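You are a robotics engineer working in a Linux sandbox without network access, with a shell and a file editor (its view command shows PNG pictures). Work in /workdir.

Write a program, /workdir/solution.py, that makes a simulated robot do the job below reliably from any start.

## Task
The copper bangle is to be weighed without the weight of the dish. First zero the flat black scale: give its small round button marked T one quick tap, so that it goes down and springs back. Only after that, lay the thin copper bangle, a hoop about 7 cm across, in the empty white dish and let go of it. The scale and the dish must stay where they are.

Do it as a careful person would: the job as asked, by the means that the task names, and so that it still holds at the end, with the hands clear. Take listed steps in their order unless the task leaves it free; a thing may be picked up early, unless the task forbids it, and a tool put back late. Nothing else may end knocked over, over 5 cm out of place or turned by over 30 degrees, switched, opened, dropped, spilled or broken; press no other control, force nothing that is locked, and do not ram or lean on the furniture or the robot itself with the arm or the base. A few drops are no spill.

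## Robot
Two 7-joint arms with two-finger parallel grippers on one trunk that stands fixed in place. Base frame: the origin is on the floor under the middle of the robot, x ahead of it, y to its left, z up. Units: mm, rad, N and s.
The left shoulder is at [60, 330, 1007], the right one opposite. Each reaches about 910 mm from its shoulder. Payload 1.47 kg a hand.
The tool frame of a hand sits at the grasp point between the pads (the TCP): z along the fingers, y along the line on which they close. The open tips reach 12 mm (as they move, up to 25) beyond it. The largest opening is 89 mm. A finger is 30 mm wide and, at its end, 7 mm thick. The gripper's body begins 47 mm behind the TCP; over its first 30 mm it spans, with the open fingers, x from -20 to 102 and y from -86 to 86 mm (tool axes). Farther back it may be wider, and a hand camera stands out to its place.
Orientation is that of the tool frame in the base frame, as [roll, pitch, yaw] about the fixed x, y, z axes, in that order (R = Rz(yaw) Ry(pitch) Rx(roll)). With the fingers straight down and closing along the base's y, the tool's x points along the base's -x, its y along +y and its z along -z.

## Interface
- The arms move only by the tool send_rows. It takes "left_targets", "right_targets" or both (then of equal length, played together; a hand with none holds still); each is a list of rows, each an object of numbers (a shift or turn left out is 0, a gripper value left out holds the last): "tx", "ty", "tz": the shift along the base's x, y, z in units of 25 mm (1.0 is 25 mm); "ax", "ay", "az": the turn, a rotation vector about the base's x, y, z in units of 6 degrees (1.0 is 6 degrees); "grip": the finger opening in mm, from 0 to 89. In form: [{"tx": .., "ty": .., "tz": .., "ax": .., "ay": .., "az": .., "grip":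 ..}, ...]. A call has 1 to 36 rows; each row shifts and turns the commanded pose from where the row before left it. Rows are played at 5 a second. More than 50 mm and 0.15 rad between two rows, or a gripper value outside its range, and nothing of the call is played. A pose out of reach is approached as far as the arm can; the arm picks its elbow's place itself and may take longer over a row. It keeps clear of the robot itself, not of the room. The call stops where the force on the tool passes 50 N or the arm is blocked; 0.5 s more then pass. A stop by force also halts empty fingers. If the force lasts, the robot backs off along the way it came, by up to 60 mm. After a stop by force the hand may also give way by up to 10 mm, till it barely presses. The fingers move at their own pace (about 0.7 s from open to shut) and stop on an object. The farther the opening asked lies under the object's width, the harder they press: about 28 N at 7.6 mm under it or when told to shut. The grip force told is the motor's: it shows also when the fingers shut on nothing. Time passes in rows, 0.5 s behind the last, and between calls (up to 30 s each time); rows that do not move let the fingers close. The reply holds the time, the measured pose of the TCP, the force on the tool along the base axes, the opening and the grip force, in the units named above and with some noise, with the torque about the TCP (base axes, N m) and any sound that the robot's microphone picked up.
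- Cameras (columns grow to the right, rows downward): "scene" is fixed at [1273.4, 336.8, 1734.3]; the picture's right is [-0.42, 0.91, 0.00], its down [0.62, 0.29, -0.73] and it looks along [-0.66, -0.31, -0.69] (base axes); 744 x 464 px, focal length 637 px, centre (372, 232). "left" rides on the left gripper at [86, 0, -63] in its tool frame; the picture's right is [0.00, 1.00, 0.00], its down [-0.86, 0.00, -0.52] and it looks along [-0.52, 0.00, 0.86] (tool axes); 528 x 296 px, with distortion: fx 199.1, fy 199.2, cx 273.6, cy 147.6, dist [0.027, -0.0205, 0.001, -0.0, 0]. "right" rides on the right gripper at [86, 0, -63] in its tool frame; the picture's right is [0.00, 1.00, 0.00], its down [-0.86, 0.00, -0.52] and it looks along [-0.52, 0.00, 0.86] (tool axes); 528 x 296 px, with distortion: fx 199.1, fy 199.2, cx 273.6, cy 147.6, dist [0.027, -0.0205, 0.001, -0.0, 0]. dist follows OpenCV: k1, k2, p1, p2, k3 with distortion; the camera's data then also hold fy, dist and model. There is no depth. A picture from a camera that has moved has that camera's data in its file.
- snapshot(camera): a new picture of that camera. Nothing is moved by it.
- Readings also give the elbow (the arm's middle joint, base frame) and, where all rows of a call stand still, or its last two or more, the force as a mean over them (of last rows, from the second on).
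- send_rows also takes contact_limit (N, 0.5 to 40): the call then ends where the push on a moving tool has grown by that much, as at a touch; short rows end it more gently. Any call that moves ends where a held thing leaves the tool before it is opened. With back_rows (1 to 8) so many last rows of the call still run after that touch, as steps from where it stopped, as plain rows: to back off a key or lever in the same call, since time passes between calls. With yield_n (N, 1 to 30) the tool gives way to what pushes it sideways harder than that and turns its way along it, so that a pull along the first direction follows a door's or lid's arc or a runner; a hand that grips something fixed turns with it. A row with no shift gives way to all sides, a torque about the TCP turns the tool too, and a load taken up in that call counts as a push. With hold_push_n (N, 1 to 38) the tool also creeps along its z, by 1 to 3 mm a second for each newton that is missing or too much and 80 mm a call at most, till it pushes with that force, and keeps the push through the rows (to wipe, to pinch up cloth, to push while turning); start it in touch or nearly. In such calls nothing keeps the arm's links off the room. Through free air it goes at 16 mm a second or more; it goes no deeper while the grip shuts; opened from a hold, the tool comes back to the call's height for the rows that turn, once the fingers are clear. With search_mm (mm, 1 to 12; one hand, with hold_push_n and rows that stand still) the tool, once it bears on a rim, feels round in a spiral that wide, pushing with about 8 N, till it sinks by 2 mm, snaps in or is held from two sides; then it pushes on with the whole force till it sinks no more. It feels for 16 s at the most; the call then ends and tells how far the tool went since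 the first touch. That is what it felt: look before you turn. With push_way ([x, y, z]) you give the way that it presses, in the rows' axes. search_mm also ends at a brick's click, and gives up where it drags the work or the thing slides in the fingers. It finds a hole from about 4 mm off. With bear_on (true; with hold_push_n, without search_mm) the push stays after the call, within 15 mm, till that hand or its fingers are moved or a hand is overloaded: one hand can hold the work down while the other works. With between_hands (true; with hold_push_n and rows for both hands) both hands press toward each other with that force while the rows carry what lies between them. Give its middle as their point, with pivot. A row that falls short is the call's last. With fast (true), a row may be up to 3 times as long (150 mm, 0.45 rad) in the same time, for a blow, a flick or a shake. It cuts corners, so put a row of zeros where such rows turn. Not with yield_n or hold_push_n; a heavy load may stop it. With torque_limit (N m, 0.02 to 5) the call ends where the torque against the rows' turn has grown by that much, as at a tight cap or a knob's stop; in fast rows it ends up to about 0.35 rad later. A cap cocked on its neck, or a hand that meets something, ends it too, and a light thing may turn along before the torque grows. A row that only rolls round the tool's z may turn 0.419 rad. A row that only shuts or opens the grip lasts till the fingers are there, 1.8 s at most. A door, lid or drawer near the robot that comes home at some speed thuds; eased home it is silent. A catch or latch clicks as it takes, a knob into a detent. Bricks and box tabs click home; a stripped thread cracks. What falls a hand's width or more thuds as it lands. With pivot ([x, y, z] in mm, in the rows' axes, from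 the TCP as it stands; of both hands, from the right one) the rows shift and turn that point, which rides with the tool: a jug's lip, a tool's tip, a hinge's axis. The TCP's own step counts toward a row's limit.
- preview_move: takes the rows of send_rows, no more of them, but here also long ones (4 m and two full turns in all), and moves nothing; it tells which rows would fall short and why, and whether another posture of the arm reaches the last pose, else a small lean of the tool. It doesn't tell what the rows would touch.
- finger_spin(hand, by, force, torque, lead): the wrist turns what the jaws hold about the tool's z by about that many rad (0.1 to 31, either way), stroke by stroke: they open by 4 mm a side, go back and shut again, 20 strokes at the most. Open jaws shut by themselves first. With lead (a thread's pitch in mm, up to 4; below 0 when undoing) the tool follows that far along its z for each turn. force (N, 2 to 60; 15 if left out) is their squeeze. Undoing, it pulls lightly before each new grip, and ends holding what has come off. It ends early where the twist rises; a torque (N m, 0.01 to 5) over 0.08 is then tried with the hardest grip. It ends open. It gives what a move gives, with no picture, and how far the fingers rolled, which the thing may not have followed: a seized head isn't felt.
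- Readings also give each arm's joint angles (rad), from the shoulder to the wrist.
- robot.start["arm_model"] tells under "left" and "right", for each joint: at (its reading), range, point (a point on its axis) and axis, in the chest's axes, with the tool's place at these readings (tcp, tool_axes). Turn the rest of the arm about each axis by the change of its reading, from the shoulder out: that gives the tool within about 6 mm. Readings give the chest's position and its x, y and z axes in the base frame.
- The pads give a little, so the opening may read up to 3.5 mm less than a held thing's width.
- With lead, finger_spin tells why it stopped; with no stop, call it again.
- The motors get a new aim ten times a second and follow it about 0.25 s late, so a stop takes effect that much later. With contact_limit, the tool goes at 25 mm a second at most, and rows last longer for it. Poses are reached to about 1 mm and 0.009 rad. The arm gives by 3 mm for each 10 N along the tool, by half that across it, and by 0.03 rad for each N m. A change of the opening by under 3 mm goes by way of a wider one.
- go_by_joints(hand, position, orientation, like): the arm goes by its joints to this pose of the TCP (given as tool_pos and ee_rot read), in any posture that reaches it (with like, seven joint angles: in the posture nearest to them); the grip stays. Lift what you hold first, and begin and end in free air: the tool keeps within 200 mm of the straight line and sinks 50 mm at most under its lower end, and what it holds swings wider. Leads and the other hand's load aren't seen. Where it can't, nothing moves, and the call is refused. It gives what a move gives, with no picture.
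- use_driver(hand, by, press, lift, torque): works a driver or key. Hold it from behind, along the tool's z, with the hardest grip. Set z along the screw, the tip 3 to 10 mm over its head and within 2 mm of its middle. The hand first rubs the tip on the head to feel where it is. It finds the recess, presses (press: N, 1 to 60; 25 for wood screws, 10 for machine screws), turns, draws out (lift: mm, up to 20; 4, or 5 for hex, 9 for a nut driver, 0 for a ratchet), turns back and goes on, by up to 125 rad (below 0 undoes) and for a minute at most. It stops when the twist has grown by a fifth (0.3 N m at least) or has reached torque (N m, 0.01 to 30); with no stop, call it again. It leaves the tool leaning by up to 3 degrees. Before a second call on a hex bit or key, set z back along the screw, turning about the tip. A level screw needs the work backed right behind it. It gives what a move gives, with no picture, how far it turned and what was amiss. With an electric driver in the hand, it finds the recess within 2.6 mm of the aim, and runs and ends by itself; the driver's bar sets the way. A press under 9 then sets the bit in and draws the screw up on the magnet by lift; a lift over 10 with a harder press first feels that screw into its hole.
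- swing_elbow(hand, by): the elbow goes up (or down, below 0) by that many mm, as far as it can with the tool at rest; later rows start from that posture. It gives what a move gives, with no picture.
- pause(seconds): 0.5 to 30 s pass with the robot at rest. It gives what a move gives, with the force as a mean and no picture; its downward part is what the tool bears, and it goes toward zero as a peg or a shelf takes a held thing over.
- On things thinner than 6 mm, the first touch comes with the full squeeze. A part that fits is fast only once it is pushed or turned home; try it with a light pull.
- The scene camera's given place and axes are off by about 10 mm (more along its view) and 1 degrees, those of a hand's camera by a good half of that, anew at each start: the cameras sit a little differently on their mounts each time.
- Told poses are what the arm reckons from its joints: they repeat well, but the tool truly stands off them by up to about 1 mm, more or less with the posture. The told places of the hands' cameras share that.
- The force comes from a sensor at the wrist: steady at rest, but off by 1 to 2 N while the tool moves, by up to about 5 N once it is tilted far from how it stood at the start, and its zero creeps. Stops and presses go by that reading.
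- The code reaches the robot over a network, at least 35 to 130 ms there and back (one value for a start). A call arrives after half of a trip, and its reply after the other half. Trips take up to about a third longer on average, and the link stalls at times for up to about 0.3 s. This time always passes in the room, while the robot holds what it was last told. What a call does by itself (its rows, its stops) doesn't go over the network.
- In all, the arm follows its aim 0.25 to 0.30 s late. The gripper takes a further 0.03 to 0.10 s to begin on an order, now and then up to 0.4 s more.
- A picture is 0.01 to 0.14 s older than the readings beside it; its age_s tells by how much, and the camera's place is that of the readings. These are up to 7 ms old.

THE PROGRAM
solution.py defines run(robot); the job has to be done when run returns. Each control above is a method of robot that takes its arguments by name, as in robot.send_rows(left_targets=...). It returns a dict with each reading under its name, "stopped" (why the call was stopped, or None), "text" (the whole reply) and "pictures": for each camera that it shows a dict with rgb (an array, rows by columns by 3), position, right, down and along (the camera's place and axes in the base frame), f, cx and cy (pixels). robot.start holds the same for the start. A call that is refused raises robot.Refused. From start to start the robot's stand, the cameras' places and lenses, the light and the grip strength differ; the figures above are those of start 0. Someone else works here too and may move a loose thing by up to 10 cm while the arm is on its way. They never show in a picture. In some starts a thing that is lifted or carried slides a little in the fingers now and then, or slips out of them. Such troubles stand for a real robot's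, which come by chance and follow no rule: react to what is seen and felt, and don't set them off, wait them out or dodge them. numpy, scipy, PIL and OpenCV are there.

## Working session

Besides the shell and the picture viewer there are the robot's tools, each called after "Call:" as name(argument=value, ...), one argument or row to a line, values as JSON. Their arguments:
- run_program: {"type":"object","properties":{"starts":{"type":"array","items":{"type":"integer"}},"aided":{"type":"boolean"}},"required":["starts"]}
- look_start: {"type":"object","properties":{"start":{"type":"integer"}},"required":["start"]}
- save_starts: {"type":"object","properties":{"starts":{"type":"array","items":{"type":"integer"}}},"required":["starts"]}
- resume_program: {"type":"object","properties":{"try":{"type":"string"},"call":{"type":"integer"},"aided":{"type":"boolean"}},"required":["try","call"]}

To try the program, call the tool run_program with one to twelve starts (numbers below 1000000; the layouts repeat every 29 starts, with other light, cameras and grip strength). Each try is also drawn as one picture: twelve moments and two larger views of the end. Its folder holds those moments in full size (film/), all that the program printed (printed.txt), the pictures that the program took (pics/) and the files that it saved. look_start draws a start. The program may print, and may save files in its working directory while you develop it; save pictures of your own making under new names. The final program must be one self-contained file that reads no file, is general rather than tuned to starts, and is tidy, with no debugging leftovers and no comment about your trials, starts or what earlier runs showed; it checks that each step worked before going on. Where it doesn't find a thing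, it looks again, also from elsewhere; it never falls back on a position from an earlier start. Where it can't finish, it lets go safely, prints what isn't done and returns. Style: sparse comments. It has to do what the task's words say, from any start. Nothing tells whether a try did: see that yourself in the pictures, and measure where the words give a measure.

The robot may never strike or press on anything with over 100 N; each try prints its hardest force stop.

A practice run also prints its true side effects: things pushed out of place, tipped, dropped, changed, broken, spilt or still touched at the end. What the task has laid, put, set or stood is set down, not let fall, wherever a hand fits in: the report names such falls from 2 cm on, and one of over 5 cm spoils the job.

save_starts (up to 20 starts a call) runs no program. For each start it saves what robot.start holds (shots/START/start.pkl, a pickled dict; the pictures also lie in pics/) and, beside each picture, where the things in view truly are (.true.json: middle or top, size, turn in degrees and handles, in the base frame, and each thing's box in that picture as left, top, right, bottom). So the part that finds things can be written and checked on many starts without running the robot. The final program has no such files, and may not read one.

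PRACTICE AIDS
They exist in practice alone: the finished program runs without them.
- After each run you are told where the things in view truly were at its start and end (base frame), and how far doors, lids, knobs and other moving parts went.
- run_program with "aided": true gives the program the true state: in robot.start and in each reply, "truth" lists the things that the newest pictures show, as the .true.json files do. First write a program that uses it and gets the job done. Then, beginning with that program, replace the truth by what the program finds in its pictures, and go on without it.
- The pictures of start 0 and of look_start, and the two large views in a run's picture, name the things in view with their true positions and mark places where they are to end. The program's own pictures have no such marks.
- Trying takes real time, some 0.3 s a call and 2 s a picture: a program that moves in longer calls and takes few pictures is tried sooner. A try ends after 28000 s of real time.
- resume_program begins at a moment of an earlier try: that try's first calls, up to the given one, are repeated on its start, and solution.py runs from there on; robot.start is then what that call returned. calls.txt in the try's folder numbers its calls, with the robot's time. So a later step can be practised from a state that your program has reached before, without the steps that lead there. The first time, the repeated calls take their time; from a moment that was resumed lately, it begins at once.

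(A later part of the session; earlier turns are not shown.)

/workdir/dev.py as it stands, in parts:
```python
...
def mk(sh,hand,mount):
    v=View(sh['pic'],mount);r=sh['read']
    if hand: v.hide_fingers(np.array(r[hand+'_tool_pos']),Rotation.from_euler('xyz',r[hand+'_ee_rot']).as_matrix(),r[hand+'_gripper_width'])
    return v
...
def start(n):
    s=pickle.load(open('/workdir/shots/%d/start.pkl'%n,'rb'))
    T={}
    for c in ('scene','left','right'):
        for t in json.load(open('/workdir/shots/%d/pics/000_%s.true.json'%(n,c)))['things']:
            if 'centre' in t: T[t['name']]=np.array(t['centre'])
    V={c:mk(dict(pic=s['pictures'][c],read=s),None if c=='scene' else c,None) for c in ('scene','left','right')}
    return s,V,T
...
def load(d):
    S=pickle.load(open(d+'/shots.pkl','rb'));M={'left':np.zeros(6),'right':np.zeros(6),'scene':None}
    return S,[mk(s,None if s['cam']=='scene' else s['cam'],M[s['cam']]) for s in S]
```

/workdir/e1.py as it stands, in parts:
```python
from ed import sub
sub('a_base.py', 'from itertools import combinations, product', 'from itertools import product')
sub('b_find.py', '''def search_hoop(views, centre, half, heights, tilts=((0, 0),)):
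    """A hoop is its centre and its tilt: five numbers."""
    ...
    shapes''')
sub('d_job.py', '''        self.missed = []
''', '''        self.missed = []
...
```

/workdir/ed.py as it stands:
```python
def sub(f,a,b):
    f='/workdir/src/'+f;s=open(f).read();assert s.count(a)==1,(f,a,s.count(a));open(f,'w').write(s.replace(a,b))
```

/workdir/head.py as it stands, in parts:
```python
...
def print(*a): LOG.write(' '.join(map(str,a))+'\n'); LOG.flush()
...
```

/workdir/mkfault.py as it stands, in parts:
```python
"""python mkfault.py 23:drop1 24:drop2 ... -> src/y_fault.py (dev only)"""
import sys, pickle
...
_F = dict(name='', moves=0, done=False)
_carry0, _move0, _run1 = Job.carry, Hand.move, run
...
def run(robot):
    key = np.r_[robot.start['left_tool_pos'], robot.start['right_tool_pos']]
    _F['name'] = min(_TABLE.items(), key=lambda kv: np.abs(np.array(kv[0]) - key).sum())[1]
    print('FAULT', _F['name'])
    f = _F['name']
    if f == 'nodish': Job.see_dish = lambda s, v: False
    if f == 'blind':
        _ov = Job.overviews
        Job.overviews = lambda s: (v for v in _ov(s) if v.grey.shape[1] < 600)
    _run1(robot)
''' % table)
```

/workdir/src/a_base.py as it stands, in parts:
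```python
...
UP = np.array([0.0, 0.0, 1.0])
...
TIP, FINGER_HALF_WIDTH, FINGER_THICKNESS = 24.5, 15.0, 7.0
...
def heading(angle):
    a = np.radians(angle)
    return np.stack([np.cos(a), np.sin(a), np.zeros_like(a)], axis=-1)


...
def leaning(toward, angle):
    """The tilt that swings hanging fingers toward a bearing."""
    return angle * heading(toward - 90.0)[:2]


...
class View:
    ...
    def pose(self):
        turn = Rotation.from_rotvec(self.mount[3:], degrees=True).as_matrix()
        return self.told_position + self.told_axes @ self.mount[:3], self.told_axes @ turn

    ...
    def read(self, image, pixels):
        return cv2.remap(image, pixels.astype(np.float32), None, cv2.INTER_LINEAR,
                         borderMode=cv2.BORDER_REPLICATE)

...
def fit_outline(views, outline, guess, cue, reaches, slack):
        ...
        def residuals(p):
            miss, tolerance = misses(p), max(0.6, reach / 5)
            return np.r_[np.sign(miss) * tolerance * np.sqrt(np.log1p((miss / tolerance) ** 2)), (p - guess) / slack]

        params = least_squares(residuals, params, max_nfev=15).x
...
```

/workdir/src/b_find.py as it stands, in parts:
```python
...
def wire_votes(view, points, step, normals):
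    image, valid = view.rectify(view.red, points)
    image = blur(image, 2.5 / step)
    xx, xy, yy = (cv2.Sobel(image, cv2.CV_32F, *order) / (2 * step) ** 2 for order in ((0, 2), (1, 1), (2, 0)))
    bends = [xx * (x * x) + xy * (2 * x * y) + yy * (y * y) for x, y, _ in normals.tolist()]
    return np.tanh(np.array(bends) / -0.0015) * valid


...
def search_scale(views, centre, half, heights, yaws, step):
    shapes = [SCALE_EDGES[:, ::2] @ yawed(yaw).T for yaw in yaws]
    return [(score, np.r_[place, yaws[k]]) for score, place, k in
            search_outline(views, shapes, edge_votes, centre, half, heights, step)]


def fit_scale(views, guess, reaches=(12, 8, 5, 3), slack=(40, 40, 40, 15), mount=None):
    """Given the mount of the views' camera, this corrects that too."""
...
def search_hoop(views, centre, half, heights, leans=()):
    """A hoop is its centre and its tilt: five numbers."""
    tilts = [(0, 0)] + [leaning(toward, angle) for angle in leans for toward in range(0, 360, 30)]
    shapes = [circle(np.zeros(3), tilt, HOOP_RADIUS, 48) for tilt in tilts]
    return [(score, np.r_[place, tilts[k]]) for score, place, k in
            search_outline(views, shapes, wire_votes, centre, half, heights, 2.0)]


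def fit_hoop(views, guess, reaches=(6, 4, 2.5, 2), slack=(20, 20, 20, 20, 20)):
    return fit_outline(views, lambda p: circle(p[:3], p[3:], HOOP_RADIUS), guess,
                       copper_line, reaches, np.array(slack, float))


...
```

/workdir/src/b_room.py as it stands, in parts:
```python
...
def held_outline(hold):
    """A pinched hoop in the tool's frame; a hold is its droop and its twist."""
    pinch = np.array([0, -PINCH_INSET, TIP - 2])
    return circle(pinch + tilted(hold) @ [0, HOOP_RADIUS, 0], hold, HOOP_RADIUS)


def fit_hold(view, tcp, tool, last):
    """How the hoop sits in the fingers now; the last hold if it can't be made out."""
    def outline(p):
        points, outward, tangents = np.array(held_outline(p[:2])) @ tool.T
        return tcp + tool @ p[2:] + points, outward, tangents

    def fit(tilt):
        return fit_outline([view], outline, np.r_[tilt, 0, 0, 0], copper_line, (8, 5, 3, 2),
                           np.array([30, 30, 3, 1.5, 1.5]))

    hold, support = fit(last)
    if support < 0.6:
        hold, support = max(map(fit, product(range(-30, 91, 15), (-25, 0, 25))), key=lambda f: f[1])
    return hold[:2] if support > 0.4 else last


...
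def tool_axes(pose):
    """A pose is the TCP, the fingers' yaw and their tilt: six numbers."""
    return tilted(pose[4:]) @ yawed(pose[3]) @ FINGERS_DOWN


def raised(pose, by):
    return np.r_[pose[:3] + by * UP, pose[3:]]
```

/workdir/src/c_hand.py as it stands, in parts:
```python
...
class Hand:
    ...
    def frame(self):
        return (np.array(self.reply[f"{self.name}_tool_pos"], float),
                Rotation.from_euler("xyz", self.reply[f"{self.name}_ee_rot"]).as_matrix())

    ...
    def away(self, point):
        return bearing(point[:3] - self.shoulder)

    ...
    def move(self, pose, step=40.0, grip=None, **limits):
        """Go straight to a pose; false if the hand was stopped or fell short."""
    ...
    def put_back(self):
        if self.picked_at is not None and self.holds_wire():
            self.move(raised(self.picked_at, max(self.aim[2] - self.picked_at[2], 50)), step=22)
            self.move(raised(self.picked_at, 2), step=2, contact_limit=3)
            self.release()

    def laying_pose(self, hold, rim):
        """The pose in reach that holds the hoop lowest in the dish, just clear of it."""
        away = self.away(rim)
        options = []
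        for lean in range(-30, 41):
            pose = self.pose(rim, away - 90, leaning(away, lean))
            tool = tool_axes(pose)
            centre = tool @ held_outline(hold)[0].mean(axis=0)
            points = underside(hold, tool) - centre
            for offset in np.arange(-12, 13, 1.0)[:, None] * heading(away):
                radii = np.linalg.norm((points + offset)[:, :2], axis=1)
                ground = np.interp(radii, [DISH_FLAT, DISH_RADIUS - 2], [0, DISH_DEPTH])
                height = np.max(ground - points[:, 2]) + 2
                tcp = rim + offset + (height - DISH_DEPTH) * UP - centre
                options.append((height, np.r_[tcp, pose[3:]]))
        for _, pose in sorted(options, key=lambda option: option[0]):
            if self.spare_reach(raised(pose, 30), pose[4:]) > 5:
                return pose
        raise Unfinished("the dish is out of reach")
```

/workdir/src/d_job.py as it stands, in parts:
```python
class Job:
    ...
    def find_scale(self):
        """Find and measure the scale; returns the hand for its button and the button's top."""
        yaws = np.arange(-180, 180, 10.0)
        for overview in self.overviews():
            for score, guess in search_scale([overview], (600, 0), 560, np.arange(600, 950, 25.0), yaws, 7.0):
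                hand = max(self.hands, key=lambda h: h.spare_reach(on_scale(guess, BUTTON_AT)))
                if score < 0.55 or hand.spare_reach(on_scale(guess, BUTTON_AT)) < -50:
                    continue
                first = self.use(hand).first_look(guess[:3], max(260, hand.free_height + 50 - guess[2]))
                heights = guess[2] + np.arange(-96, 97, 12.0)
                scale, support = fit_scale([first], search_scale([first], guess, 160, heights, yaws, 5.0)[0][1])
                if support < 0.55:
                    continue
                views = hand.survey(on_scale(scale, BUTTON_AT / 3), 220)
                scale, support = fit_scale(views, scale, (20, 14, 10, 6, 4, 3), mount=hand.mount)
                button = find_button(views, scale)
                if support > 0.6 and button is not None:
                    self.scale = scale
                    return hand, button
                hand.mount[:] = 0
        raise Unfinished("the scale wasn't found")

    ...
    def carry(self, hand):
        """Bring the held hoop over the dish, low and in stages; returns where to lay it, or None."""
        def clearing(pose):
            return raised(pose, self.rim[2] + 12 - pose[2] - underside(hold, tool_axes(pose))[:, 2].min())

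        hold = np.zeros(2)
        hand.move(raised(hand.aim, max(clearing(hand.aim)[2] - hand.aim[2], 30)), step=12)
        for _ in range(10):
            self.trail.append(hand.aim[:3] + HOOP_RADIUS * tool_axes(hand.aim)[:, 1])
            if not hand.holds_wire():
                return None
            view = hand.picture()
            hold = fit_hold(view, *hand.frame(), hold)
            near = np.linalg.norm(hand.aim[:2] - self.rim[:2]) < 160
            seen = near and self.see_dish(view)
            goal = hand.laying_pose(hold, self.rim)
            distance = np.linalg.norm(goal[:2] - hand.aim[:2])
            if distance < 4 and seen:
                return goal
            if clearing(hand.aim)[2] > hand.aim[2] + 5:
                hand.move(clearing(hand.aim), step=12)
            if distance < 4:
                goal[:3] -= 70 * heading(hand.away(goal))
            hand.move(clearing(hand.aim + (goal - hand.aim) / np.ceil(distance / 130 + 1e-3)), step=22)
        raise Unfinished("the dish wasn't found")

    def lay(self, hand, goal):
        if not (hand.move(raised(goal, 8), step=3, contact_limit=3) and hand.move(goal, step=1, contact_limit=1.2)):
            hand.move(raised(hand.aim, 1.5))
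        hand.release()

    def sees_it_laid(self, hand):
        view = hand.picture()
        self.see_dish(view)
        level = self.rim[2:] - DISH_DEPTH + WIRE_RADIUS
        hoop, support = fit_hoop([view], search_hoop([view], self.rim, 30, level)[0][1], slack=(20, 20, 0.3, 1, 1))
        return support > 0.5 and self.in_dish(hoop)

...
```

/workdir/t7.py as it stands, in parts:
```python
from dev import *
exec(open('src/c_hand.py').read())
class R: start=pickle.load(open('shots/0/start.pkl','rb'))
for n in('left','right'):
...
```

```bash
cd /workdir && tail -22 runs/012_start30/log.txt | cut -c1-170; tail -16 runs/012_start31/log.txt | cut -c1-170
```

```text
  laying_pose [ 669.5 -127.4  812.6  -71.6   -1.6    4.7]  0.1s
89 se r 148.4 [658.5, -63.6, 834.2] [-0.3, 0.0, -0.5] 8.2 
90 snap 31 right [('copper bangle', [690.0, -57.0, 809.0], 5), ('trinket dish', [698.0, -120.0, 779.0], 0)]
  fit_hold [3.8 2.1]  0.0s
  locate_dish ([ 695.9 -118.1  789.1] 0.77)  0.0s
  laying_pose [ 668.9 -127.2  812.6  -71.6   -1.3    3.8]  0.0s
91 se r 149.9 [668.4, -127.3, 836.9] [-0.1, -0.6, 0.0] 8.2 
92 snap 32 right [('copper bangle', [698.0, -116.0, 811.0], 6), ('trinket dish', [698.0, -120.0, 779.0], 0)]
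  fit_hold [3.2 1.4]  0.1s
  locate_dish ([ 696.9 -119.8  788.1] 0.88)  0.1s
  laying_pose [ 669.7 -128.7  811.9  -71.7   -1.3    3.8]  0.1s
93 se r 152.2 [669.1, -129.2, 819.6] [0.4, 0.0, -0.1] 8.2 
94 se r 154.4 [669.3, -128.9, 811.6] [0.1, -0.1, -0.2] 8.2 
95 se r 155.7 [670.0, -129.5, 812.6] [0.0, 0.0, 0.1] 14.5 
96 se r 157.6 [673.6, -127.8, 872.5] [-0.1, -0.7, -0.2] 14.5 
97 snap 33 right [('copper bangle', [694.0, -119.0, 777.0], 0), ('trinket dish', [693.0, -121.0, 779.0], 0)]
  locate_dish ([ 692.4 -119.9  788.5] 0.89)  0.0s
  search_hoop ((0.85 [ 692.4 -117.9  778.1    0.     0. ]) (0.16 [ 674.4 -141.9  778.1    0.     0. ]) (0.09 [ 714.4 -149.9  778.1    0.     0. ]))  0.0s
  fit_hoop ([ 692.5 -118.   778.1    0.9    1.2] 0.93)  0.1s
  sees_it_laid True  0.1s
98 se r 160.0 [658.0, -132.8, 1027.8] [-0.2, -0.3, 0.1] 14.5 
99 go r 163.2 [399.9, -399.9, 1028.2] [-0.2, -0.1, 0.0] 14.5 
99 se r 176.5 [615.7, -179.8, 835.0] [-0.2, 0.5, 0.2] 4.8 
100 snap 36 right [('copper bangle', [648.0, -162.0, 813.0], 15), ('trinket dish', [648.0, -170.0, 779.0], 0)]
  fit_hold [ 9.2 14.3]  0.0s
  locate_dish ([ 646.4 -169.9  788.9] 0.86)  0.0s
  laying_pose [ 616.6 -178.8  812.2  -74.7    1.8   -6.8]  0.1s
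101 se r 178.2 [615.3, -179.5, 820.4] [-0.4, 0.3, 0.0] 4.8 
102 se r 180.4 [615.4, -179.4, 811.7] [-0.3, 0.1, -0.4] 4.8 
103 se r 181.7 [615.4, -179.2, 812.7] [-0.3, 0.3, 0.3] 14.0 
104 se r 183.5 [608.6, -180.8, 872.5] [-0.7, 0.3, -0.2] 14.0 
105 snap 37 right [('copper bangle', [645.0, -170.0, 777.0], 0), ('trinket dish', [644.0, -171.0, 779.0], 0)]
  locate_dish ([ 641.9 -170.2  790.1] 0.78)  0.1s
  search_hoop ((0.94 [ 643.9 -168.2  777.8    0.     0. ]) (0.14 [ 619.9 -174.2  777.8    0.     0. ]) (0.13 [ 625.9 -200.2  777.8    0.     0. ]))  0.0s
  fit_hoop ([ 643.8 -169.9  777.7   -0.3   -0.6] 0.88)  0.0s
  sees_it_laid True  0.1s
106 se r 185.0 [608.3, -180.6, 1012.3] [-0.1, 0.2, 0.1] 14.0 
107 go r 186.7 [399.9, -400.1, 1012.8] [-0.6, 0.6, 0.3] 14.0 
```

```bash
cd /workdir && cat > t11.py <<'EOF'
from dev import *
src=open('src/c_hand.py').read()
class R: start=pickle.load(open('shots/0/start.pkl','rb'))
for w in (0,0.2,0.4):
    exec(src.replace('options.append((height, ','options.append((height + %f * tcp[2], '%w))
    print('w',w)
    for name,rim in (('left',(648,-170,790)),('left',(698,-170,790)),('right',(698,-120,790))):
        h=Hand(R,name); rim=np.array(rim,float)
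        for hold in ((0,0),(3,-2),(9,14),(20,0)):
            p=h.laying_pose(np.array(hold,float),rim); t=tool_axes(p)
            ring=p[:3]+held_outline(np.array(hold,float))[0]@t.T
            print('  ',name,hold,'lean %.0f'%(np.dot(p[4:],leaning(h.away(rim),1))),'off %.0f'%np.dot(ring.mean(0)-rim,heading(h.away(rim))),'ring z %.0f %.0f %.0f'%(ring[72,2],ring[:,2].mean(),ring[24,2]),end=';')
        print()
EOF
python3 t11.py
```

```text
w 0
   left (0, 0) lean 8 off 12 ring z 782 786 791;   left (3, -2) lean 9 off 11 ring z 783 787 790;   left (9, 14) lean 7 off 5 ring z 790 788 787;   left (20, 0) lean 11 off 3 ring z 792 786 781;
   left (0, 0) lean 16 off 11 ring z 783 792 802;   left (3, -2) lean 16 off 11 ring z 783 791 799;   left (9, 14) lean 16 off 10 ring z 785 789 794;   left (20, 0) lean 16 off 6 ring z 789 787 784;
   right (0, 0) lean -8 off 2 ring z 790 785 780;   right (3, -2) lean -4 off 3 ring z 789 785 781;   right (9, 14) lean 7 off 5 ring z 790 788 787;   right (20, 0) lean 11 off 3 ring z 792 786 781;
w 0.2
   left (0, 0) lean 8 off 12 ring z 782 786 791;   left (3, -2) lean 9 off 11 ring z 783 787 790;   left (9, 14) lean 7 off 5 ring z 790 788 787;   left (20, 0) lean 25 off 11 ring z 785 788 791;
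   left (0, 0) lean 16 off 11 ring z 783 792 802;   left (3, -2) lean 17 off 12 ring z 783 791 799;   left (9, 14) lean 16 off 10 ring z 785 789 794;   left (20, 0) lean 25 off 11 ring z 785 788 791;
   right (0, 0) lean -8 off 2 ring z 790 785 780;   right (3, -2) lean -4 off 3 ring z 789 785 781;   right (9, 14) lean 7 off 5 ring z 790 788 787;   right (20, 0) lean 25 off 11 ring z 785 788 791;
w 0.4
   left (0, 0) lean 8 off 12 ring z 782 786 791;   left (3, -2) lean 11 off 12 ring z 782 787 792;   left (9, 14) lean 16 off 10 ring z 785 789 794;   left (20, 0) lean 25 off 11 ring z 785 788 791;
   left (0, 0) lean 16 off 11 ring z 783 792 802;   left (3, -2) lean 17 off 12 ring z 783 791 799;   left (9, 14) lean 16 off 10 ring z 785 789 794;   left (20, 0) lean 25 off 11 ring z 785 788 791;
   right (0, 0) lean 8 off 12 ring z 782 786 791;   right (3, -2) lean 11 off 12 ring z 782 787 792;   right (9, 14) lean 16 off 10 ring z 785 789 794;   right (20, 0) lean 25 off 11 ring z 785 788 791;
```

```bash
cd /workdir && cat > t12.py <<'EOF'
from dev import *
import re
src=open('src/b_room.py').read().replace('return hold[:2] if support > 0.4 else last','return hold[:2], support')
exec(src)
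out=[];neg=[]
for d in sorted(glob.glob('runs/01[012]_*')):
    S,V=load(d); L=open(d+'/log.txt').read().split('\n'); mount={}; sup=[]
    cur=None
    for l in L:
        m=re.match(r'\d+ snap (\d+) (\w+)',l)
        if m: cur=int(m[1]); cam=m[2]
        m=re.search(r'mount \[(.*?)\]',l)
        if m and cam!='scene': V[cur].mount[:]=np.array(m[1].split(),float)
    for l in L:
        m=re.match(r'\d+ snap (\d+) (\w+)',l)
        if m: cur=int(m[1]); cam=m[2]
        if 'fit_hold' in l or ('sees_it' in l and len(neg)<12):
            r=S[cur]['read']; h,s=fit_hold(V[cur],np.array(r[cam+'_tool_pos']),Rotation.from_euler('xyz',r[cam+'_ee_rot']).as_matrix(),np.zeros(2))
            (sup if 'fit_hold' in l else neg).append(round(s,2))
    out.append((sup[0],min(sup)))
print(' '.join('%.2f/%.2f'%o for o in out)); print(neg)
EOF
python3 t12.py
```

```text
0.90/0.78 0.87/0.87 0.93/0.92 0.92/0.87 0.90/0.84 0.90/0.88 0.93/0.90 0.91/0.88 0.88/0.88 0.94/0.89 0.91/0.90 0.93/0.81 0.86/0.79 0.92/0.84 0.89/0.88 0.89/0.89 0.84/0.84 0.89/0.89 0.89/0.89 0.90/0.89 0.88/0.86 0.92/0.92 0.87/0.87 0.89/0.88 0.93/0.93 0.84/0.83 0.85/0.85 0.90/0.89 0.92/0.83 0.86/0.86 0.89/0.88 0.88/0.86 0.88/0.88 0.90/0.90
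[np.float64(0.44), np.float64(0.64), np.float64(0.55), np.float64(0.32), np.float64(0.51), np.float64(0.61), np.float64(0.64), np.float64(0.36), np.float64(0.64), np.float64(0.38), np.float64(0.65), np.float64(0.43)]
```

```bash
cd /workdir && cat > e2.py <<'EOF'
from ed import sub
sub('c_hand.py', '''                options.append((height, np.r_[tcp, pose[3:]]))''', '''                options.append((height + 0.4 * tcp[2], np.r_[tcp, pose[3:]]))''')
sub('c_hand.py', '''"""The pose in reach that holds the hoop lowest in the dish, just clear of it."""''', '''"""The pose in reach that brings hoop and fingers lowest in the dish, just clear of it."""''')
sub('b_room.py', '''"""How the hoop sits in the fingers now; the last hold if it can't be made out."""''', '''"""How the hoop sits in the fingers now, or None if it isn't seen there."""''')
sub('b_room.py', '''return hold[:2] if support > 0.4 else last''', '''return hold[:2] if support > 0.4 else None''')
sub('d_job.py', '''            hold = fit_hold(view, *hand.frame(), hold)
''', '''            hold = fit_hold(view, *hand.frame(), hold)
            if hold is None:
                self.missed.append(hand.picked_at[:3] - TIP * UP)
                hand.put_back()
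                return None
''')
sub('a_base.py', '''            return np.r_[np.sign(miss) * tolerance * np.sqrt(np.log1p((miss / tolerance) ** 2)), (p - guess) / slack]
''', '''            softened = np.sign(miss) * tolerance * np.sqrt(np.log1p((miss / tolerance) ** 2))
            return np.r_[softened, (p - guess) / slack]
''')
sub('b_find.py', '''    xx, xy, yy = (cv2.Sobel(image, cv2.CV_32F, *order) / (2 * step) ** 2 for order in ((0, 2), (1, 1), (2, 0)))
''', '''    xx, xy, yy = (cv2.Sobel(image, cv2.CV_32F, k, 2 - k) / (2 * step) ** 2 for k in range(3))
''')
sub('d_job.py', '''                scale, support = fit_scale([first], search_scale([first], guess, 160, heights, yaws, 5.0)[0][1])
''', '''                _, scale = search_scale([first], guess, 160, heights, yaws, 5.0)[0]
                scale, support = fit_scale([first], scale)
''')
sub('d_job.py', '''        if not (hand.move(raised(goal, 8), step=3, contact_limit=3) and hand.move(goal, step=1, contact_limit=1.2)):
''', '''        if not (hand.move(raised(goal, 8), step=3, contact_limit=3)
                and hand.move(goal, step=1, contact_limit=1.2)):
''')
sub('d_job.py', '''        hoop, support = fit_hoop([view], search_hoop([view], self.rim, 30, level)[0][1], slack=(20, 20, 0.3, 1, 1))
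''', '''        _, hoop = search_hoop([view], self.rim, 30, level)[0]
        hoop, support = fit_hoop([view], hoop, slack=(20, 20, 0.3, 1, 1))
''')
s=open('mkfault.py').read()
s=s.replace('''    _run1(robot)
''','''    if f == 'shifthoop':
        _fh = Job.find_hoop
        def fh(s):
            hand, hoop, views = _fh(s)
            if not _F['done']: _F['done'] = True; hoop = hoop + [40, -85, 0, 0, 0]; s.trail = [hoop[:3]]
            return hand, hoop, views
        Job.find_hoop = fh
    if f == 'shiftscale':
        _fs = Job.find_scale
        def fs(s):
            hand, button = _fs(s)
            if not _F['done']: _F['done'] = True; button = button + [30, -20, 0]; s.scale[:2] += [30, -20]
            return hand, button
        Job.find_scale = fs
    if f == 'shiftdish':
        _z = Job.zero_scale
        def z(s): _z(s); s.rim[:2] += [-60, -75]
        Job.zero_scale = z
    _run1(robot)
''')
open('mkfault.py','w').write(s)
EOF
python3 e2.py && awk 'length>110{print FILENAME": "FNR": "length}' src/[a-d]_*.py; python3 mkfault.py 29:drop3.4 31:drop4.3 35:drop1.25 36:drop1.75 37:drop4.5 38:shifthoop 39:shiftscale 23:shiftdish 30:drop3.65 && ./build.sh src/y_fault.py
```

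```text
969 solution.py
```

Call:
run_program(
  starts=[29,31,35,36,37,38,39,23,30],
  aided=true,
)

```text
start 29: the program ran to its end; ended at 142 s after 82 calls; force stops 0; side effects: none; picture: runs/013_start29/film.png
truly, at the start (base frame, mm): bench scale tare button middle [534.0, -275.0, 769.0], slid to -0.0 (shut 0.0, open 2.0); copper bangle middle [547.0, 200.0, 756.0], turned -90.0 degrees; trinket dish top [648.0, -220.0, 775.0], turned -90.0 degrees; bench scale middle [620.0, -220.0, 759.0], turned -90.0 degrees; trinket dish middle [648.0, -220.0, 779.0], turned -90.0 degrees; green stone pendant middle [531.0, 135.0, 759.0], turned -90.0 degrees; drop charm middle [527.0, 113.0, 756.0], turned -90.0 degrees; turquoise shell pendant middle [530.0, 82.0, 757.0], turned -90.0 degrees; dolphin charm middle [536.0, 103.0, 756.0], turned -90.0 degrees; seahorse charm middle [559.0, 108.0, 758.0], turned -90.0 degrees; shell charm middle [552.0, 98.0, 756.0], turned -90.0 degrees; linen liner middle [552.0, 100.0, 753.0], turned -90.0 degrees; linen liner middle [552.0, 203.0, 754.0], turned -90.0 degrees; lapis pendant middle [572.0, 132.0, 758.0], turned -90.0 degrees; copper sun charm middle [566.0, 86.0, 758.0], turned -90.0 degrees; malachite sun pendant middle [535.0, 28.0, 758.0], turned -90.0 degrees
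truly, at the end (base frame, mm): bench scale tare button middle [534.0, -275.0, 769.0], slid to -0.0 (shut 0.0, open 2.0); copper bangle middle [647.0, -218.0, 777.0], turned 66.0 degrees; trinket dish top [644.0, -219.0, 775.0], turned -88.0 degrees; bench scale middle [620.0, -220.0, 759.0], turned -90.0 degrees; trinket dish middle [644.0, -219.0, 779.0], turned -88.0 degrees; fluted hoop earring middle [536.0, 410.0, 751.0], turned -90.0 degrees; beaded ring earring middle [533.0, 355.0, 752.0], turned -90.0 degrees; fluted hoop earring middle [538.0, 442.0, 751.0], turned -90.0 degrees; beaded ring earring middle [534.0, 328.0, 752.0], turned -90.0 degrees; rose quartz earring middle [593.0, 405.0, 754.0], turned -90.0 degrees; wire heart earring middle [583.0, 353.0, 752.0], turned -90.0 degrees; rose quartz earring middle [586.0, 459.0, 754.0], turned -90.0 degrees; wire heart earring middle [584.0, 318.0, 753.0], turned -90.0 degrees; copper sun necklace middle [641.0, 284.0, 753.0], turned -90.0 degrees; large hoop earring middle [642.0, 387.0, 751.0], turned -90.0 degrees; large hoop earring middle [640.0, 363.0, 751.0], turned -90.0 degrees
truly, parts that move: bench scale tare button slides from 0 (shut) to 2 (open) mm: -0 at the start, -0 to -0 on the way, -0 at the end
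FAULT drop3.4
The scale is zeroed and the bangle lies in the dish.

start 31: the program ran to its end; ended at 139 s after 83 calls; force stops 0; side effects: none; picture: runs/013_start31/film.png
truly, at the start (base frame, mm): bench scale tare button middle [534.0, -225.0, 769.0], slid to -0.0 (shut 0.0, open 2.0); copper bangle middle [547.0, 250.0, 756.0], turned -90.0 degrees; trinket dish top [648.0, -170.0, 775.0], turned -90.0 degrees; bench scale middle [620.0, -170.0, 759.0], turned -90.0 degrees; trinket dish middle [648.0, -170.0, 779.0], turned -90.0 degrees; green stone pendant middle [531.0, 185.0, 759.0], turned -90.0 degrees; turquoise shell pendant middle [530.0, 132.0, 757.0], turned -90.0 degrees; dolphin charm middle [536.0, 153.0, 756.0], turned -90.0 degrees; shell charm middle [552.0, 148.0, 756.0], turned -90.0 degrees; seahorse charm middle [559.0, 158.0, 758.0], turned -90.0 degrees; linen liner middle [552.0, 150.0, 753.0], turned -90.0 degrees; malachite sun pendant middle [535.0, 78.0, 758.0], turned -90.0 degrees; copper sun charm middle [566.0, 135.0, 758.0], turned -90.0 degrees; lapis pendant middle [572.0, 182.0, 758.0], turned -90.0 degrees; fish bead middle [576.0, 112.0, 757.0], turned -90.0 degrees; linen liner middle [552.0, 252.0, 754.0], turned -90.0 degrees
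truly, at the end (base frame, mm): bench scale tare button middle [534.0, -225.0, 769.0], slid to -0.0 (shut 0.0, open 2.0); copper bangle middle [646.0, -167.0, 777.0], turned 107.0 degrees; trinket dish top [645.0, -169.0, 775.0], turned -88.0 degrees; bench scale middle [620.0, -170.0, 759.0], turned -90.0 degrees; trinket dish middle [645.0, -169.0, 779.0], turned -88.0 degrees; beaded ring earring middle [533.0, 405.0, 752.0], turned -90.0 degrees; beaded ring earring middle [534.0, 378.0, 752.0], turned -90.0 degrees; fluted hoop earring middle [536.0, 460.0, 751.0], turned -90.0 degrees; fluted hoop earring middle [538.0, 491.0, 751.0], turned -90.0 degrees; wire heart earring middle [583.0, 403.0, 752.0], turned -90.0 degrees; wire heart earring middle [584.0, 368.0, 753.0], turned -90.0 degrees; rose quartz earring middle [593.0, 455.0, 754.0], turned -90.0 degrees; linen liner middle [553.0, 253.0, 754.0], turned -90.0 degrees; rose quartz earring middle [586.0, 508.0, 754.0], turned -90.0 degrees; copper sun necklace middle [641.0, 334.0, 753.0], turned -90.0 degrees; oval hoop earring middle [638.0, 378.0, 752.0], turned -90.0 degrees
truly, parts that move: bench scale tare button slides from 0 (shut) to 2 (open) mm: -0 at the start, -0 to -0 on the way, -0 at the end
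FAULT drop4.3
The scale is zeroed and the bangle lies in the dish.

start 35: the program ran to its end; ended at 144 s after 89 calls; force stops 0; side effects: none; picture: runs/013_start35/film.png
truly, at the start (base frame, mm): bench scale tare button middle [534.0, -225.0, 769.0], slid to -0.0 (shut 0.0, open 2.0); copper bangle middle [547.0, 250.0, 756.0], turned -90.0 degrees; trinket dish top [648.0, -170.0, 775.0], turned -90.0 degrees; bench scale middle [620.0, -170.0, 759.0], turned -90.0 degrees; trinket dish middle [648.0, -170.0, 779.0], turned -90.0 degrees; green stone pendant middle [531.0, 185.0, 759.0], turned -90.0 degrees; turquoise shell pendant middle [530.0, 132.0, 757.0], turned -90.0 degrees; dolphin charm middle [536.0, 153.0, 756.0], turned -90.0 degrees; seahorse charm middle [559.0, 158.0, 758.0], turned -90.0 degrees; linen liner middle [552.0, 150.0, 753.0], turned -90.0 degrees; lapis pendant middle [572.0, 182.0, 758.0], turned -90.0 degrees; malachite sun pendant middle [535.0, 78.0, 758.0], turned -90.0 degrees; copper sun charm middle [566.0, 135.0, 758.0], turned -90.0 degrees; linen liner middle [552.0, 252.0, 754.0], turned -90.0 degrees; fish bead middle [576.0, 112.0, 757.0], turned -90.0 degrees; ray charm middle [594.0, 155.0, 755.0], turned -90.0 degrees
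truly, at the end (base frame, mm): bench scale tare button middle [534.0, -225.0, 769.0], slid to -0.0 (shut 0.0, open 2.0); copper bangle middle [647.0, -171.0, 777.0], turned 127.0 degrees; trinket dish top [646.0, -169.0, 775.0], turned -91.0 degrees; bench scale middle [620.0, -170.0, 759.0], turned -90.0 degrees; trinket dish middle [646.0, -169.0, 779.0], turned -91.0 degrees; beaded ring earring middle [533.0, 405.0, 752.0], turned -90.0 degrees; beaded ring earring middle [534.0, 378.0, 752.0], turned -90.0 degrees; fluted hoop earring middle [536.0, 460.0, 751.0], turned -90.0 degrees; fluted hoop earring middle [538.0, 491.0, 751.0], turned -90.0 degrees; wire heart earring middle [584.0, 368.0, 753.0], turned -90.0 degrees; wire heart earring middle [583.0, 403.0, 752.0], turned -90.0 degrees; rose quartz earring middle [593.0, 455.0, 754.0], turned -90.0 degrees; linen liner middle [551.0, 255.0, 754.0], turned -90.0 degrees; rose quartz earring middle [586.0, 508.0, 754.0], turned -90.0 degrees; copper sun necklace middle [641.0, 334.0, 753.0], turned -90.0 degrees; green stone pendant middle [531.0, 185.0, 759.0], turned -90.0 degrees
truly, parts that move: bench scale tare button slides from 0 (shut) to 2 (open) mm: -0 at the start, -0 to -0 on the way, -0 at the end
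FAULT drop1.25
The scale is zeroed and the bangle lies in the dish.

start 36: the program ran to its end; ended at 298 s after 178 calls; force stops 0; side effects: none; picture: runs/013_start36/film.png
truly, at the start (base frame, mm): bench scale tare button middle [584.0, -225.0, 769.0], slid to -0.0 (shut 0.0, open 2.0); copper bangle middle [597.0, 250.0, 756.0], turned -90.0 degrees; trinket dish top [698.0, -170.0, 775.0], turned -90.0 degrees; bench scale middle [670.0, -170.0, 759.0], turned -90.0 degrees; trinket dish middle [698.0, -170.0, 779.0], turned -90.0 degrees; green stone pendant middle [581.0, 185.0, 759.0], turned -90.0 degrees; lapis pendant middle [622.0, 182.0, 758.0], turned -90.0 degrees; seahorse charm middle [609.0, 158.0, 758.0], turned -90.0 degrees; linen liner middle [602.0, 252.0, 754.0], turned -90.0 degrees; wide plain copper ring middle [677.0, 251.0, 765.0], turned -90.0 degrees; drop charm middle [577.0, 163.0, 756.0], turned -90.0 degrees; dolphin charm middle [586.0, 153.0, 756.0], turned -90.0 degrees; shell charm middle [602.0, 148.0, 756.0], turned -90.0 degrees; linen liner middle [602.0, 150.0, 753.0], turned -90.0 degrees; ray charm middle [644.0, 155.0, 755.0], turned -90.0 degrees; copper sun charm middle [616.0, 135.0, 758.0], turned -90.0 degrees
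truly, at the end (base frame, mm): bench scale tare button middle [584.0, -225.0, 769.0], slid to -0.0 (shut 0.0, open 2.0); copper bangle middle [622.0, 156.0, 761.0], turned -74.0 degrees; trinket dish top [698.0, -170.0, 775.0], turned -90.0 degrees; bench scale middle [670.0, -170.0, 759.0], turned -90.0 degrees; trinket dish middle [698.0, -170.0, 779.0], turned -90.0 degrees; beaded ring earring middle [584.0, 378.0, 752.0], turned -90.0 degrees; linen liner middle [601.0, 252.0, 754.0], turned -90.0 degrees; copper sun necklace middle [691.0, 334.0, 753.0], turned -90.0 degrees; green stone pendant middle [581.0, 186.0, 759.0], turned -93.0 degrees; drop charm middle [577.0, 163.0, 756.0], turned -90.0 degrees; wide plain copper ring middle [677.0, 251.0, 765.0], turned -90.0 degrees; dolphin charm middle [588.0, 153.0, 756.0], turned -91.0 degrees; lapis pendant middle [625.0, 181.0, 758.0], turned -90.0 degrees; seahorse charm middle [609.0, 158.0, 758.0], turned -90.0 degrees; garnet stone charm middle [642.0, 193.0, 757.0], turned -90.0 degrees; linen liner middle [602.0, 150.0, 754.0], turned -90.0 degrees
truly, parts that move: bench scale tare button slides from 0 (shut) to 2 (open) mm: -0 at the start, -0 to -0 on the way, -0 at the end
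FAULT drop1.75
Not done: laying the bangle in the dish (the bangle couldn't be brought there).

start 37: the program ran to its end; ended at 155 s after 85 calls; force stops 0; side effects: trinket dish was pushed out of place; picture: runs/013_start37/film.png
truly, at the start (base frame, mm): bench scale tare button middle [534.0, -275.0, 769.0], slid to -0.0 (shut 0.0, open 2.0); copper bangle middle [547.0, 200.0, 756.0], turned -90.0 degrees; trinket dish top [648.0, -220.0, 775.0], turned -90.0 degrees; bench scale middle [620.0, -220.0, 759.0], turned -90.0 degrees; trinket dish middle [648.0, -220.0, 779.0], turned -90.0 degrees; turquoise shell pendant middle [530.0, 82.0, 757.0], turned -90.0 degrees; green stone pendant middle [531.0, 135.0, 759.0], turned -90.0 degrees; dolphin charm middle [536.0, 103.0, 756.0], turned -90.0 degrees; malachite sun pendant middle [535.0, 28.0, 758.0], turned -90.0 degrees; shell charm middle [552.0, 98.0, 756.0], turned -90.0 degrees; linen liner middle [552.0, 100.0, 753.0], turned -90.0 degrees; seahorse charm middle [559.0, 108.0, 758.0], turned -90.0 degrees; copper sun charm middle [566.0, 85.0, 758.0], turned -90.0 degrees; lapis pendant middle [572.0, 132.0, 758.0], turned -90.0 degrees; fish bead middle [576.0, 62.0, 757.0], turned -90.0 degrees; lapis sun pendant middle [535.0, -27.0, 758.0], turned -90.0 degrees
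truly, at the end (base frame, mm): bench scale tare button middle [534.0, -275.0, 769.0], slid to -0.0 (shut 0.0, open 2.0); copper bangle middle [669.0, -220.0, 777.0], turned -120.0 degrees; trinket dish top [668.0, -221.0, 775.0], turned -53.0 degrees; bench scale middle [620.0, -220.0, 759.0], turned -90.0 degrees; trinket dish middle [668.0, -221.0, 779.0], turned -53.0 degrees; beaded ring earring middle [533.0, 355.0, 752.0], turned -90.0 degrees; beaded ring earring middle [534.0, 328.0, 752.0], turned -90.0 degrees; copper sun necklace middle [641.0, 284.0, 753.0], turned -90.0 degrees; linen liner middle [553.0, 203.0, 754.0], turned -90.0 degrees; wide plain copper ring middle [627.0, 201.0, 765.0], turned -90.0 degrees; green stone pendant middle [531.0, 135.0, 759.0], turned -90.0 degrees; jasper copper ring middle [640.0, 225.0, 757.0], turned -90.0 degrees; drop charm middle [527.0, 113.0, 756.0], turned -90.0 degrees; lapis pendant middle [572.0, 132.0, 758.0], turned -90.0 degrees; amethyst copper ring middle [647.0, 198.0, 757.0], turned -90.0 degrees
truly, parts that move: bench scale tare button slides from 0 (shut) to 2 (open) mm: -0 at the start, -0 to -0 on the way, -0 at the end
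FAULT drop4.5
The scale is zeroed and the bangle lies in the dish.

start 38: the program ran to its end; ended at 116 s after 69 calls; force stops 0; side effects: none; picture: runs/013_start38/film.png
truly, at the start (base frame, mm): bench scale tare button middle [584.0, -175.0, 769.0], slid to -0.0 (shut 0.0, open 2.0); copper bangle middle [597.0, 300.0, 756.0], turned -90.0 degrees; trinket dish top [698.0, -120.0, 775.0], turned -90.0 degrees; bench scale middle [670.0, -120.0, 759.0], turned -90.0 degrees; trinket dish middle [698.0, -120.0, 779.0], turned -90.0 degrees; turquoise shell pendant middle [580.0, 182.0, 757.0], turned -90.0 degrees; drop charm middle [577.0, 213.0, 756.0], turned -90.0 degrees; green stone pendant middle [581.0, 235.0, 759.0], turned -90.0 degrees; dolphin charm middle [586.0, 203.0, 756.0], turned -90.0 degrees; malachite sun pendant middle [585.0, 128.0, 758.0], turned -90.0 degrees; shell charm middle [602.0, 198.0, 756.0], turned -90.0 degrees; linen liner middle [602.0, 200.0, 753.0], turned -90.0 degrees; seahorse charm middle [609.0, 208.0, 758.0], turned -90.0 degrees; copper sun charm middle [616.0, 185.0, 758.0], turned -90.0 degrees; lapis pendant middle [622.0, 232.0, 758.0], turned -90.0 degrees; linen liner middle [602.0, 302.0, 754.0], turned -90.0 degrees
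truly, at the end (base frame, mm): bench scale tare button middle [584.0, -175.0, 769.0], slid to -0.0 (shut 0.0, open 2.0); copper bangle middle [699.0, -120.0, 777.0], turned 16.0 degrees; trinket dish top [697.0, -120.0, 775.0], turned -90.0 degrees; bench scale middle [670.0, -120.0, 759.0], turned -90.0 degrees; trinket dish middle [697.0, -120.0, 779.0], turned -90.0 degrees; linen liner middle [602.0, 303.0, 754.0], turned -90.0 degrees; green stone pendant middle [581.0, 235.0, 759.0], turned -90.0 degrees; drop charm middle [577.0, 213.0, 756.0], turned -90.0 degrees; copper sun necklace middle [691.0, 384.0, 753.0], turned -90.0 degrees; dolphin charm middle [586.0, 203.0, 756.0], turned -90.0 degrees; lapis pendant middle [622.0, 232.0, 758.0], turned -90.0 degrees; turquoise shell pendant middle [580.0, 182.0, 757.0], turned -90.0 degrees; seahorse charm middle [609.0, 208.0, 758.0], turned -90.0 degrees; shell charm middle [602.0, 198.0, 756.0], turned -90.0 degrees; linen liner middle [602.0, 200.0, 753.0], turned -90.0 degrees; copper sun charm middle [616.0, 185.0, 758.0], turned -90.0 degrees
truly, parts that move: bench scale tare button slides from 0 (shut) to 2 (open) mm: -0 at the start, -0 to -0 on the way, -0 at the end
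FAULT shifthoop
The scale is zeroed and the bangle lies in the dish.

start 39: the program ran to its end; ended at 120 s after 71 calls; force stops 0; side effects: none; picture: runs/013_start39/film.png
truly, at the start (base frame, mm): bench scale tare button middle [534.0, -225.0, 769.0], slid to -0.0 (shut 0.0, open 2.0); copper bangle middle [547.0, 250.0, 756.0], turned -90.0 degrees; trinket dish top [648.0, -170.0, 775.0], turned -90.0 degrees; bench scale middle [620.0, -170.0, 759.0], turned -90.0 degrees; trinket dish middle [648.0, -170.0, 779.0], turned -90.0 degrees; turquoise shell pendant middle [530.0, 132.0, 757.0], turned -90.0 degrees; drop charm middle [527.0, 163.0, 756.0], turned -90.0 degrees; green stone pendant middle [531.0, 185.0, 759.0], turned -90.0 degrees; dolphin charm middle [536.0, 153.0, 756.0], turned -90.0 degrees; shell charm middle [552.0, 148.0, 756.0], turned -90.0 degrees; seahorse charm middle [559.0, 158.0, 758.0], turned -90.0 degrees; linen liner middle [552.0, 150.0, 753.0], turned -90.0 degrees; malachite sun pendant middle [535.0, 78.0, 758.0], turned -90.0 degrees; copper sun charm middle [566.0, 135.0, 758.0], turned -90.0 degrees; lapis pendant middle [572.0, 182.0, 758.0], turned -90.0 degrees; fish bead middle [576.0, 112.0, 757.0], turned -90.0 degrees
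truly, at the end (base frame, mm): bench scale tare button middle [534.0, -225.0, 769.0], slid to -0.0 (shut 0.0, open 2.0); copper bangle middle [649.0, -170.0, 777.0], turned 20.0 degrees; trinket dish top [647.0, -169.0, 775.0], turned -90.0 degrees; bench scale middle [620.0, -170.0, 759.0], turned -90.0 degrees; trinket dish middle [647.0, -169.0, 779.0], turned -90.0 degrees; linen liner middle [552.0, 252.0, 754.0], turned -90.0 degrees; copper sun necklace middle [641.0, 334.0, 753.0], turned -90.0 degrees; green stone pendant middle [531.0, 185.0, 759.0], turned -90.0 degrees; wide plain copper ring middle [627.0, 251.0, 765.0], turned -90.0 degrees; drop charm middle [527.0, 163.0, 756.0], turned -90.0 degrees; jasper copper ring middle [640.0, 275.0, 757.0], turned -90.0 degrees; lapis pendant middle [572.0, 182.0, 758.0], turned -90.0 degrees; dolphin charm middle [536.0, 153.0, 756.0], turned -90.0 degrees; seahorse charm middle [559.0, 158.0, 758.0], turned -90.0 degrees; amethyst copper ring middle [647.0, 248.0, 757.0], turned -90.0 degrees; linen liner middle [552.0, 150.0, 753.0], turned -90.0 degrees
truly, parts that move: bench scale tare button slides from 0 (shut) to 2 (open) mm: -0 at the start, -0 to -0 on the way, -0 at the end
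FAULT shiftscale
The scale is zeroed and the bangle lies in the dish.

start 23: the program ran to its end; ended at 95 s after 56 calls; force stops 0; side effects: none; picture: runs/013_start23/film.png
truly, at the start (base frame, mm): bench scale tare button middle [534.0, -225.0, 769.0], slid to -0.0 (shut 0.0, open 2.0); copper bangle middle [547.0, 250.0, 756.0], turned -90.0 degrees; trinket dish top [648.0, -170.0, 775.0], turned -90.0 degrees; bench scale middle [620.0, -170.0, 759.0], turned -90.0 degrees; trinket dish middle [648.0, -170.0, 779.0], turned -90.0 degrees; turquoise shell pendant middle [530.0, 132.0, 757.0], turned -90.0 degrees; malachite sun pendant middle [535.0, 78.0, 758.0], turned -90.0 degrees; dolphin charm middle [536.0, 153.0, 756.0], turned -90.0 degrees; green stone pendant middle [531.0, 185.0, 759.0], turned -90.0 degrees; lapis sun pendant middle [535.0, 23.0, 758.0], turned -90.0 degrees; linen liner middle [552.0, 150.0, 753.0], turned -90.0 degrees; linen liner middle [552.0, 48.0, 754.0], turned -90.0 degrees; seahorse charm middle [559.0, 158.0, 758.0], turned -90.0 degrees; copper sun charm middle [566.0, 135.0, 758.0], turned -90.0 degrees; fish bead middle [576.0, 112.0, 757.0], turned -90.0 degrees; garnet sun pendant middle [575.0, 50.0, 758.0], turned -90.0 degrees
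truly, at the end (base frame, mm): bench scale tare button middle [534.0, -225.0, 769.0], slid to -0.0 (shut 0.0, open 2.0); copper bangle middle [650.0, -170.0, 777.0], turned 19.0 degrees; trinket dish top [648.0, -170.0, 775.0], turned -90.0 degrees; bench scale middle [620.0, -170.0, 759.0], turned -90.0 degrees; trinket dish middle [648.0, -170.0, 779.0], turned -90.0 degrees; beaded ring earring middle [533.0, 405.0, 752.0], turned -90.0 degrees; beaded ring earring middle [534.0, 378.0, 752.0], turned -90.0 degrees; fluted hoop earring middle [536.0, 460.0, 751.0], turned -90.0 degrees; fluted hoop earring middle [538.0, 491.0, 751.0], turned -90.0 degrees; wire heart earring middle [584.0, 368.0, 753.0], turned -90.0 degrees; wire heart earring middle [583.0, 403.0, 752.0], turned -90.0 degrees; rose quartz earring middle [593.0, 455.0, 754.0], turned -90.0 degrees; linen liner middle [551.0, 252.0, 754.0], turned -90.0 degrees; rose quartz earring middle [586.0, 508.0, 754.0], turned -90.0 degrees; copper sun necklace middle [641.0, 334.0, 753.0], turned -90.0 degrees; oval hoop earring middle [638.0, 378.0, 752.0], turned -90.0 degrees
truly, parts that move: bench scale tare button slides from 0 (shut) to 2 (open) mm: -0 at the start, -0 to -0 on the way, -0 at the end
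FAULT shiftdish
The scale is zeroed and the bangle lies in the dish.

start 30: the program ran to its end; ended at 140 s after 78 calls; force stops 0; side effects: none; picture: runs/013_start30/film.png
truly, at the start (base frame, mm): bench scale tare button middle [584.0, -175.0, 769.0], slid to -0.0 (shut 0.0, open 2.0); copper bangle middle [597.0, 300.0, 756.0], turned -90.0 degrees; trinket dish top [698.0, -120.0, 775.0], turned -90.0 degrees; bench scale middle [670.0, -120.0, 759.0], turned -90.0 degrees; trinket dish middle [698.0, -120.0, 779.0], turned -90.0 degrees; green stone pendant middle [581.0, 235.0, 759.0], turned -90.0 degrees; turquoise shell pendant middle [580.0, 182.0, 757.0], turned -90.0 degrees; dolphin charm middle [586.0, 203.0, 756.0], turned -90.0 degrees; malachite sun pendant middle [585.0, 128.0, 758.0], turned -90.0 degrees; linen liner middle [602.0, 200.0, 753.0], turned -90.0 degrees; seahorse charm middle [609.0, 208.0, 758.0], turned -90.0 degrees; copper sun charm middle [616.0, 185.0, 758.0], turned -90.0 degrees; lapis pendant middle [622.0, 232.0, 758.0], turned -90.0 degrees; linen liner middle [602.0, 302.0, 754.0], turned -90.0 degrees; fish bead middle [626.0, 162.0, 757.0], turned -90.0 degrees; lapis sun pendant middle [585.0, 73.0, 758.0], turned -90.0 degrees
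truly, at the end (base frame, mm): bench scale tare button middle [584.0, -175.0, 769.0], slid to -0.0 (shut 0.0, open 2.0); copper bangle middle [695.0, -123.0, 777.0], turned -144.0 degrees; trinket dish top [693.0, -122.0, 775.0], turned -91.0 degrees; bench scale middle [670.0, -120.0, 759.0], turned -90.0 degrees; trinket dish middle [693.0, -122.0, 779.0], turned -91.0 degrees; beaded ring earring middle [584.0, 428.0, 752.0], turned -90.0 degrees; beaded ring earring middle [583.0, 455.0, 752.0], turned -90.0 degrees; fluted hoop earring middle [586.0, 510.0, 751.0], turned -90.0 degrees; linen liner middle [602.0, 302.0, 754.0], turned -90.0 degrees; wire heart earring middle [634.0, 418.0, 753.0], turned -90.0 degrees; fluted hoop earring middle [588.0, 541.0, 751.0], turned -90.0 degrees; green stone pendant middle [581.0, 235.0, 759.0], turned -90.0 degrees; wire heart earring middle [633.0, 453.0, 752.0], turned -90.0 degrees; drop charm middle [577.0, 213.0, 756.0], turned -90.0 degrees; copper sun necklace middle [691.0, 384.0, 753.0], turned -90.0 degrees; rose quartz earring middle [643.0, 505.0, 754.0], turned -90.0 degrees
truly, parts that move: bench scale tare button slides from 0 (shut) to 2 (open) mm: -0 at the start, -0 to -0 on the way, -0 at the end
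FAULT drop3.65
The scale is zeroed and the bangle lies in the dish.
```

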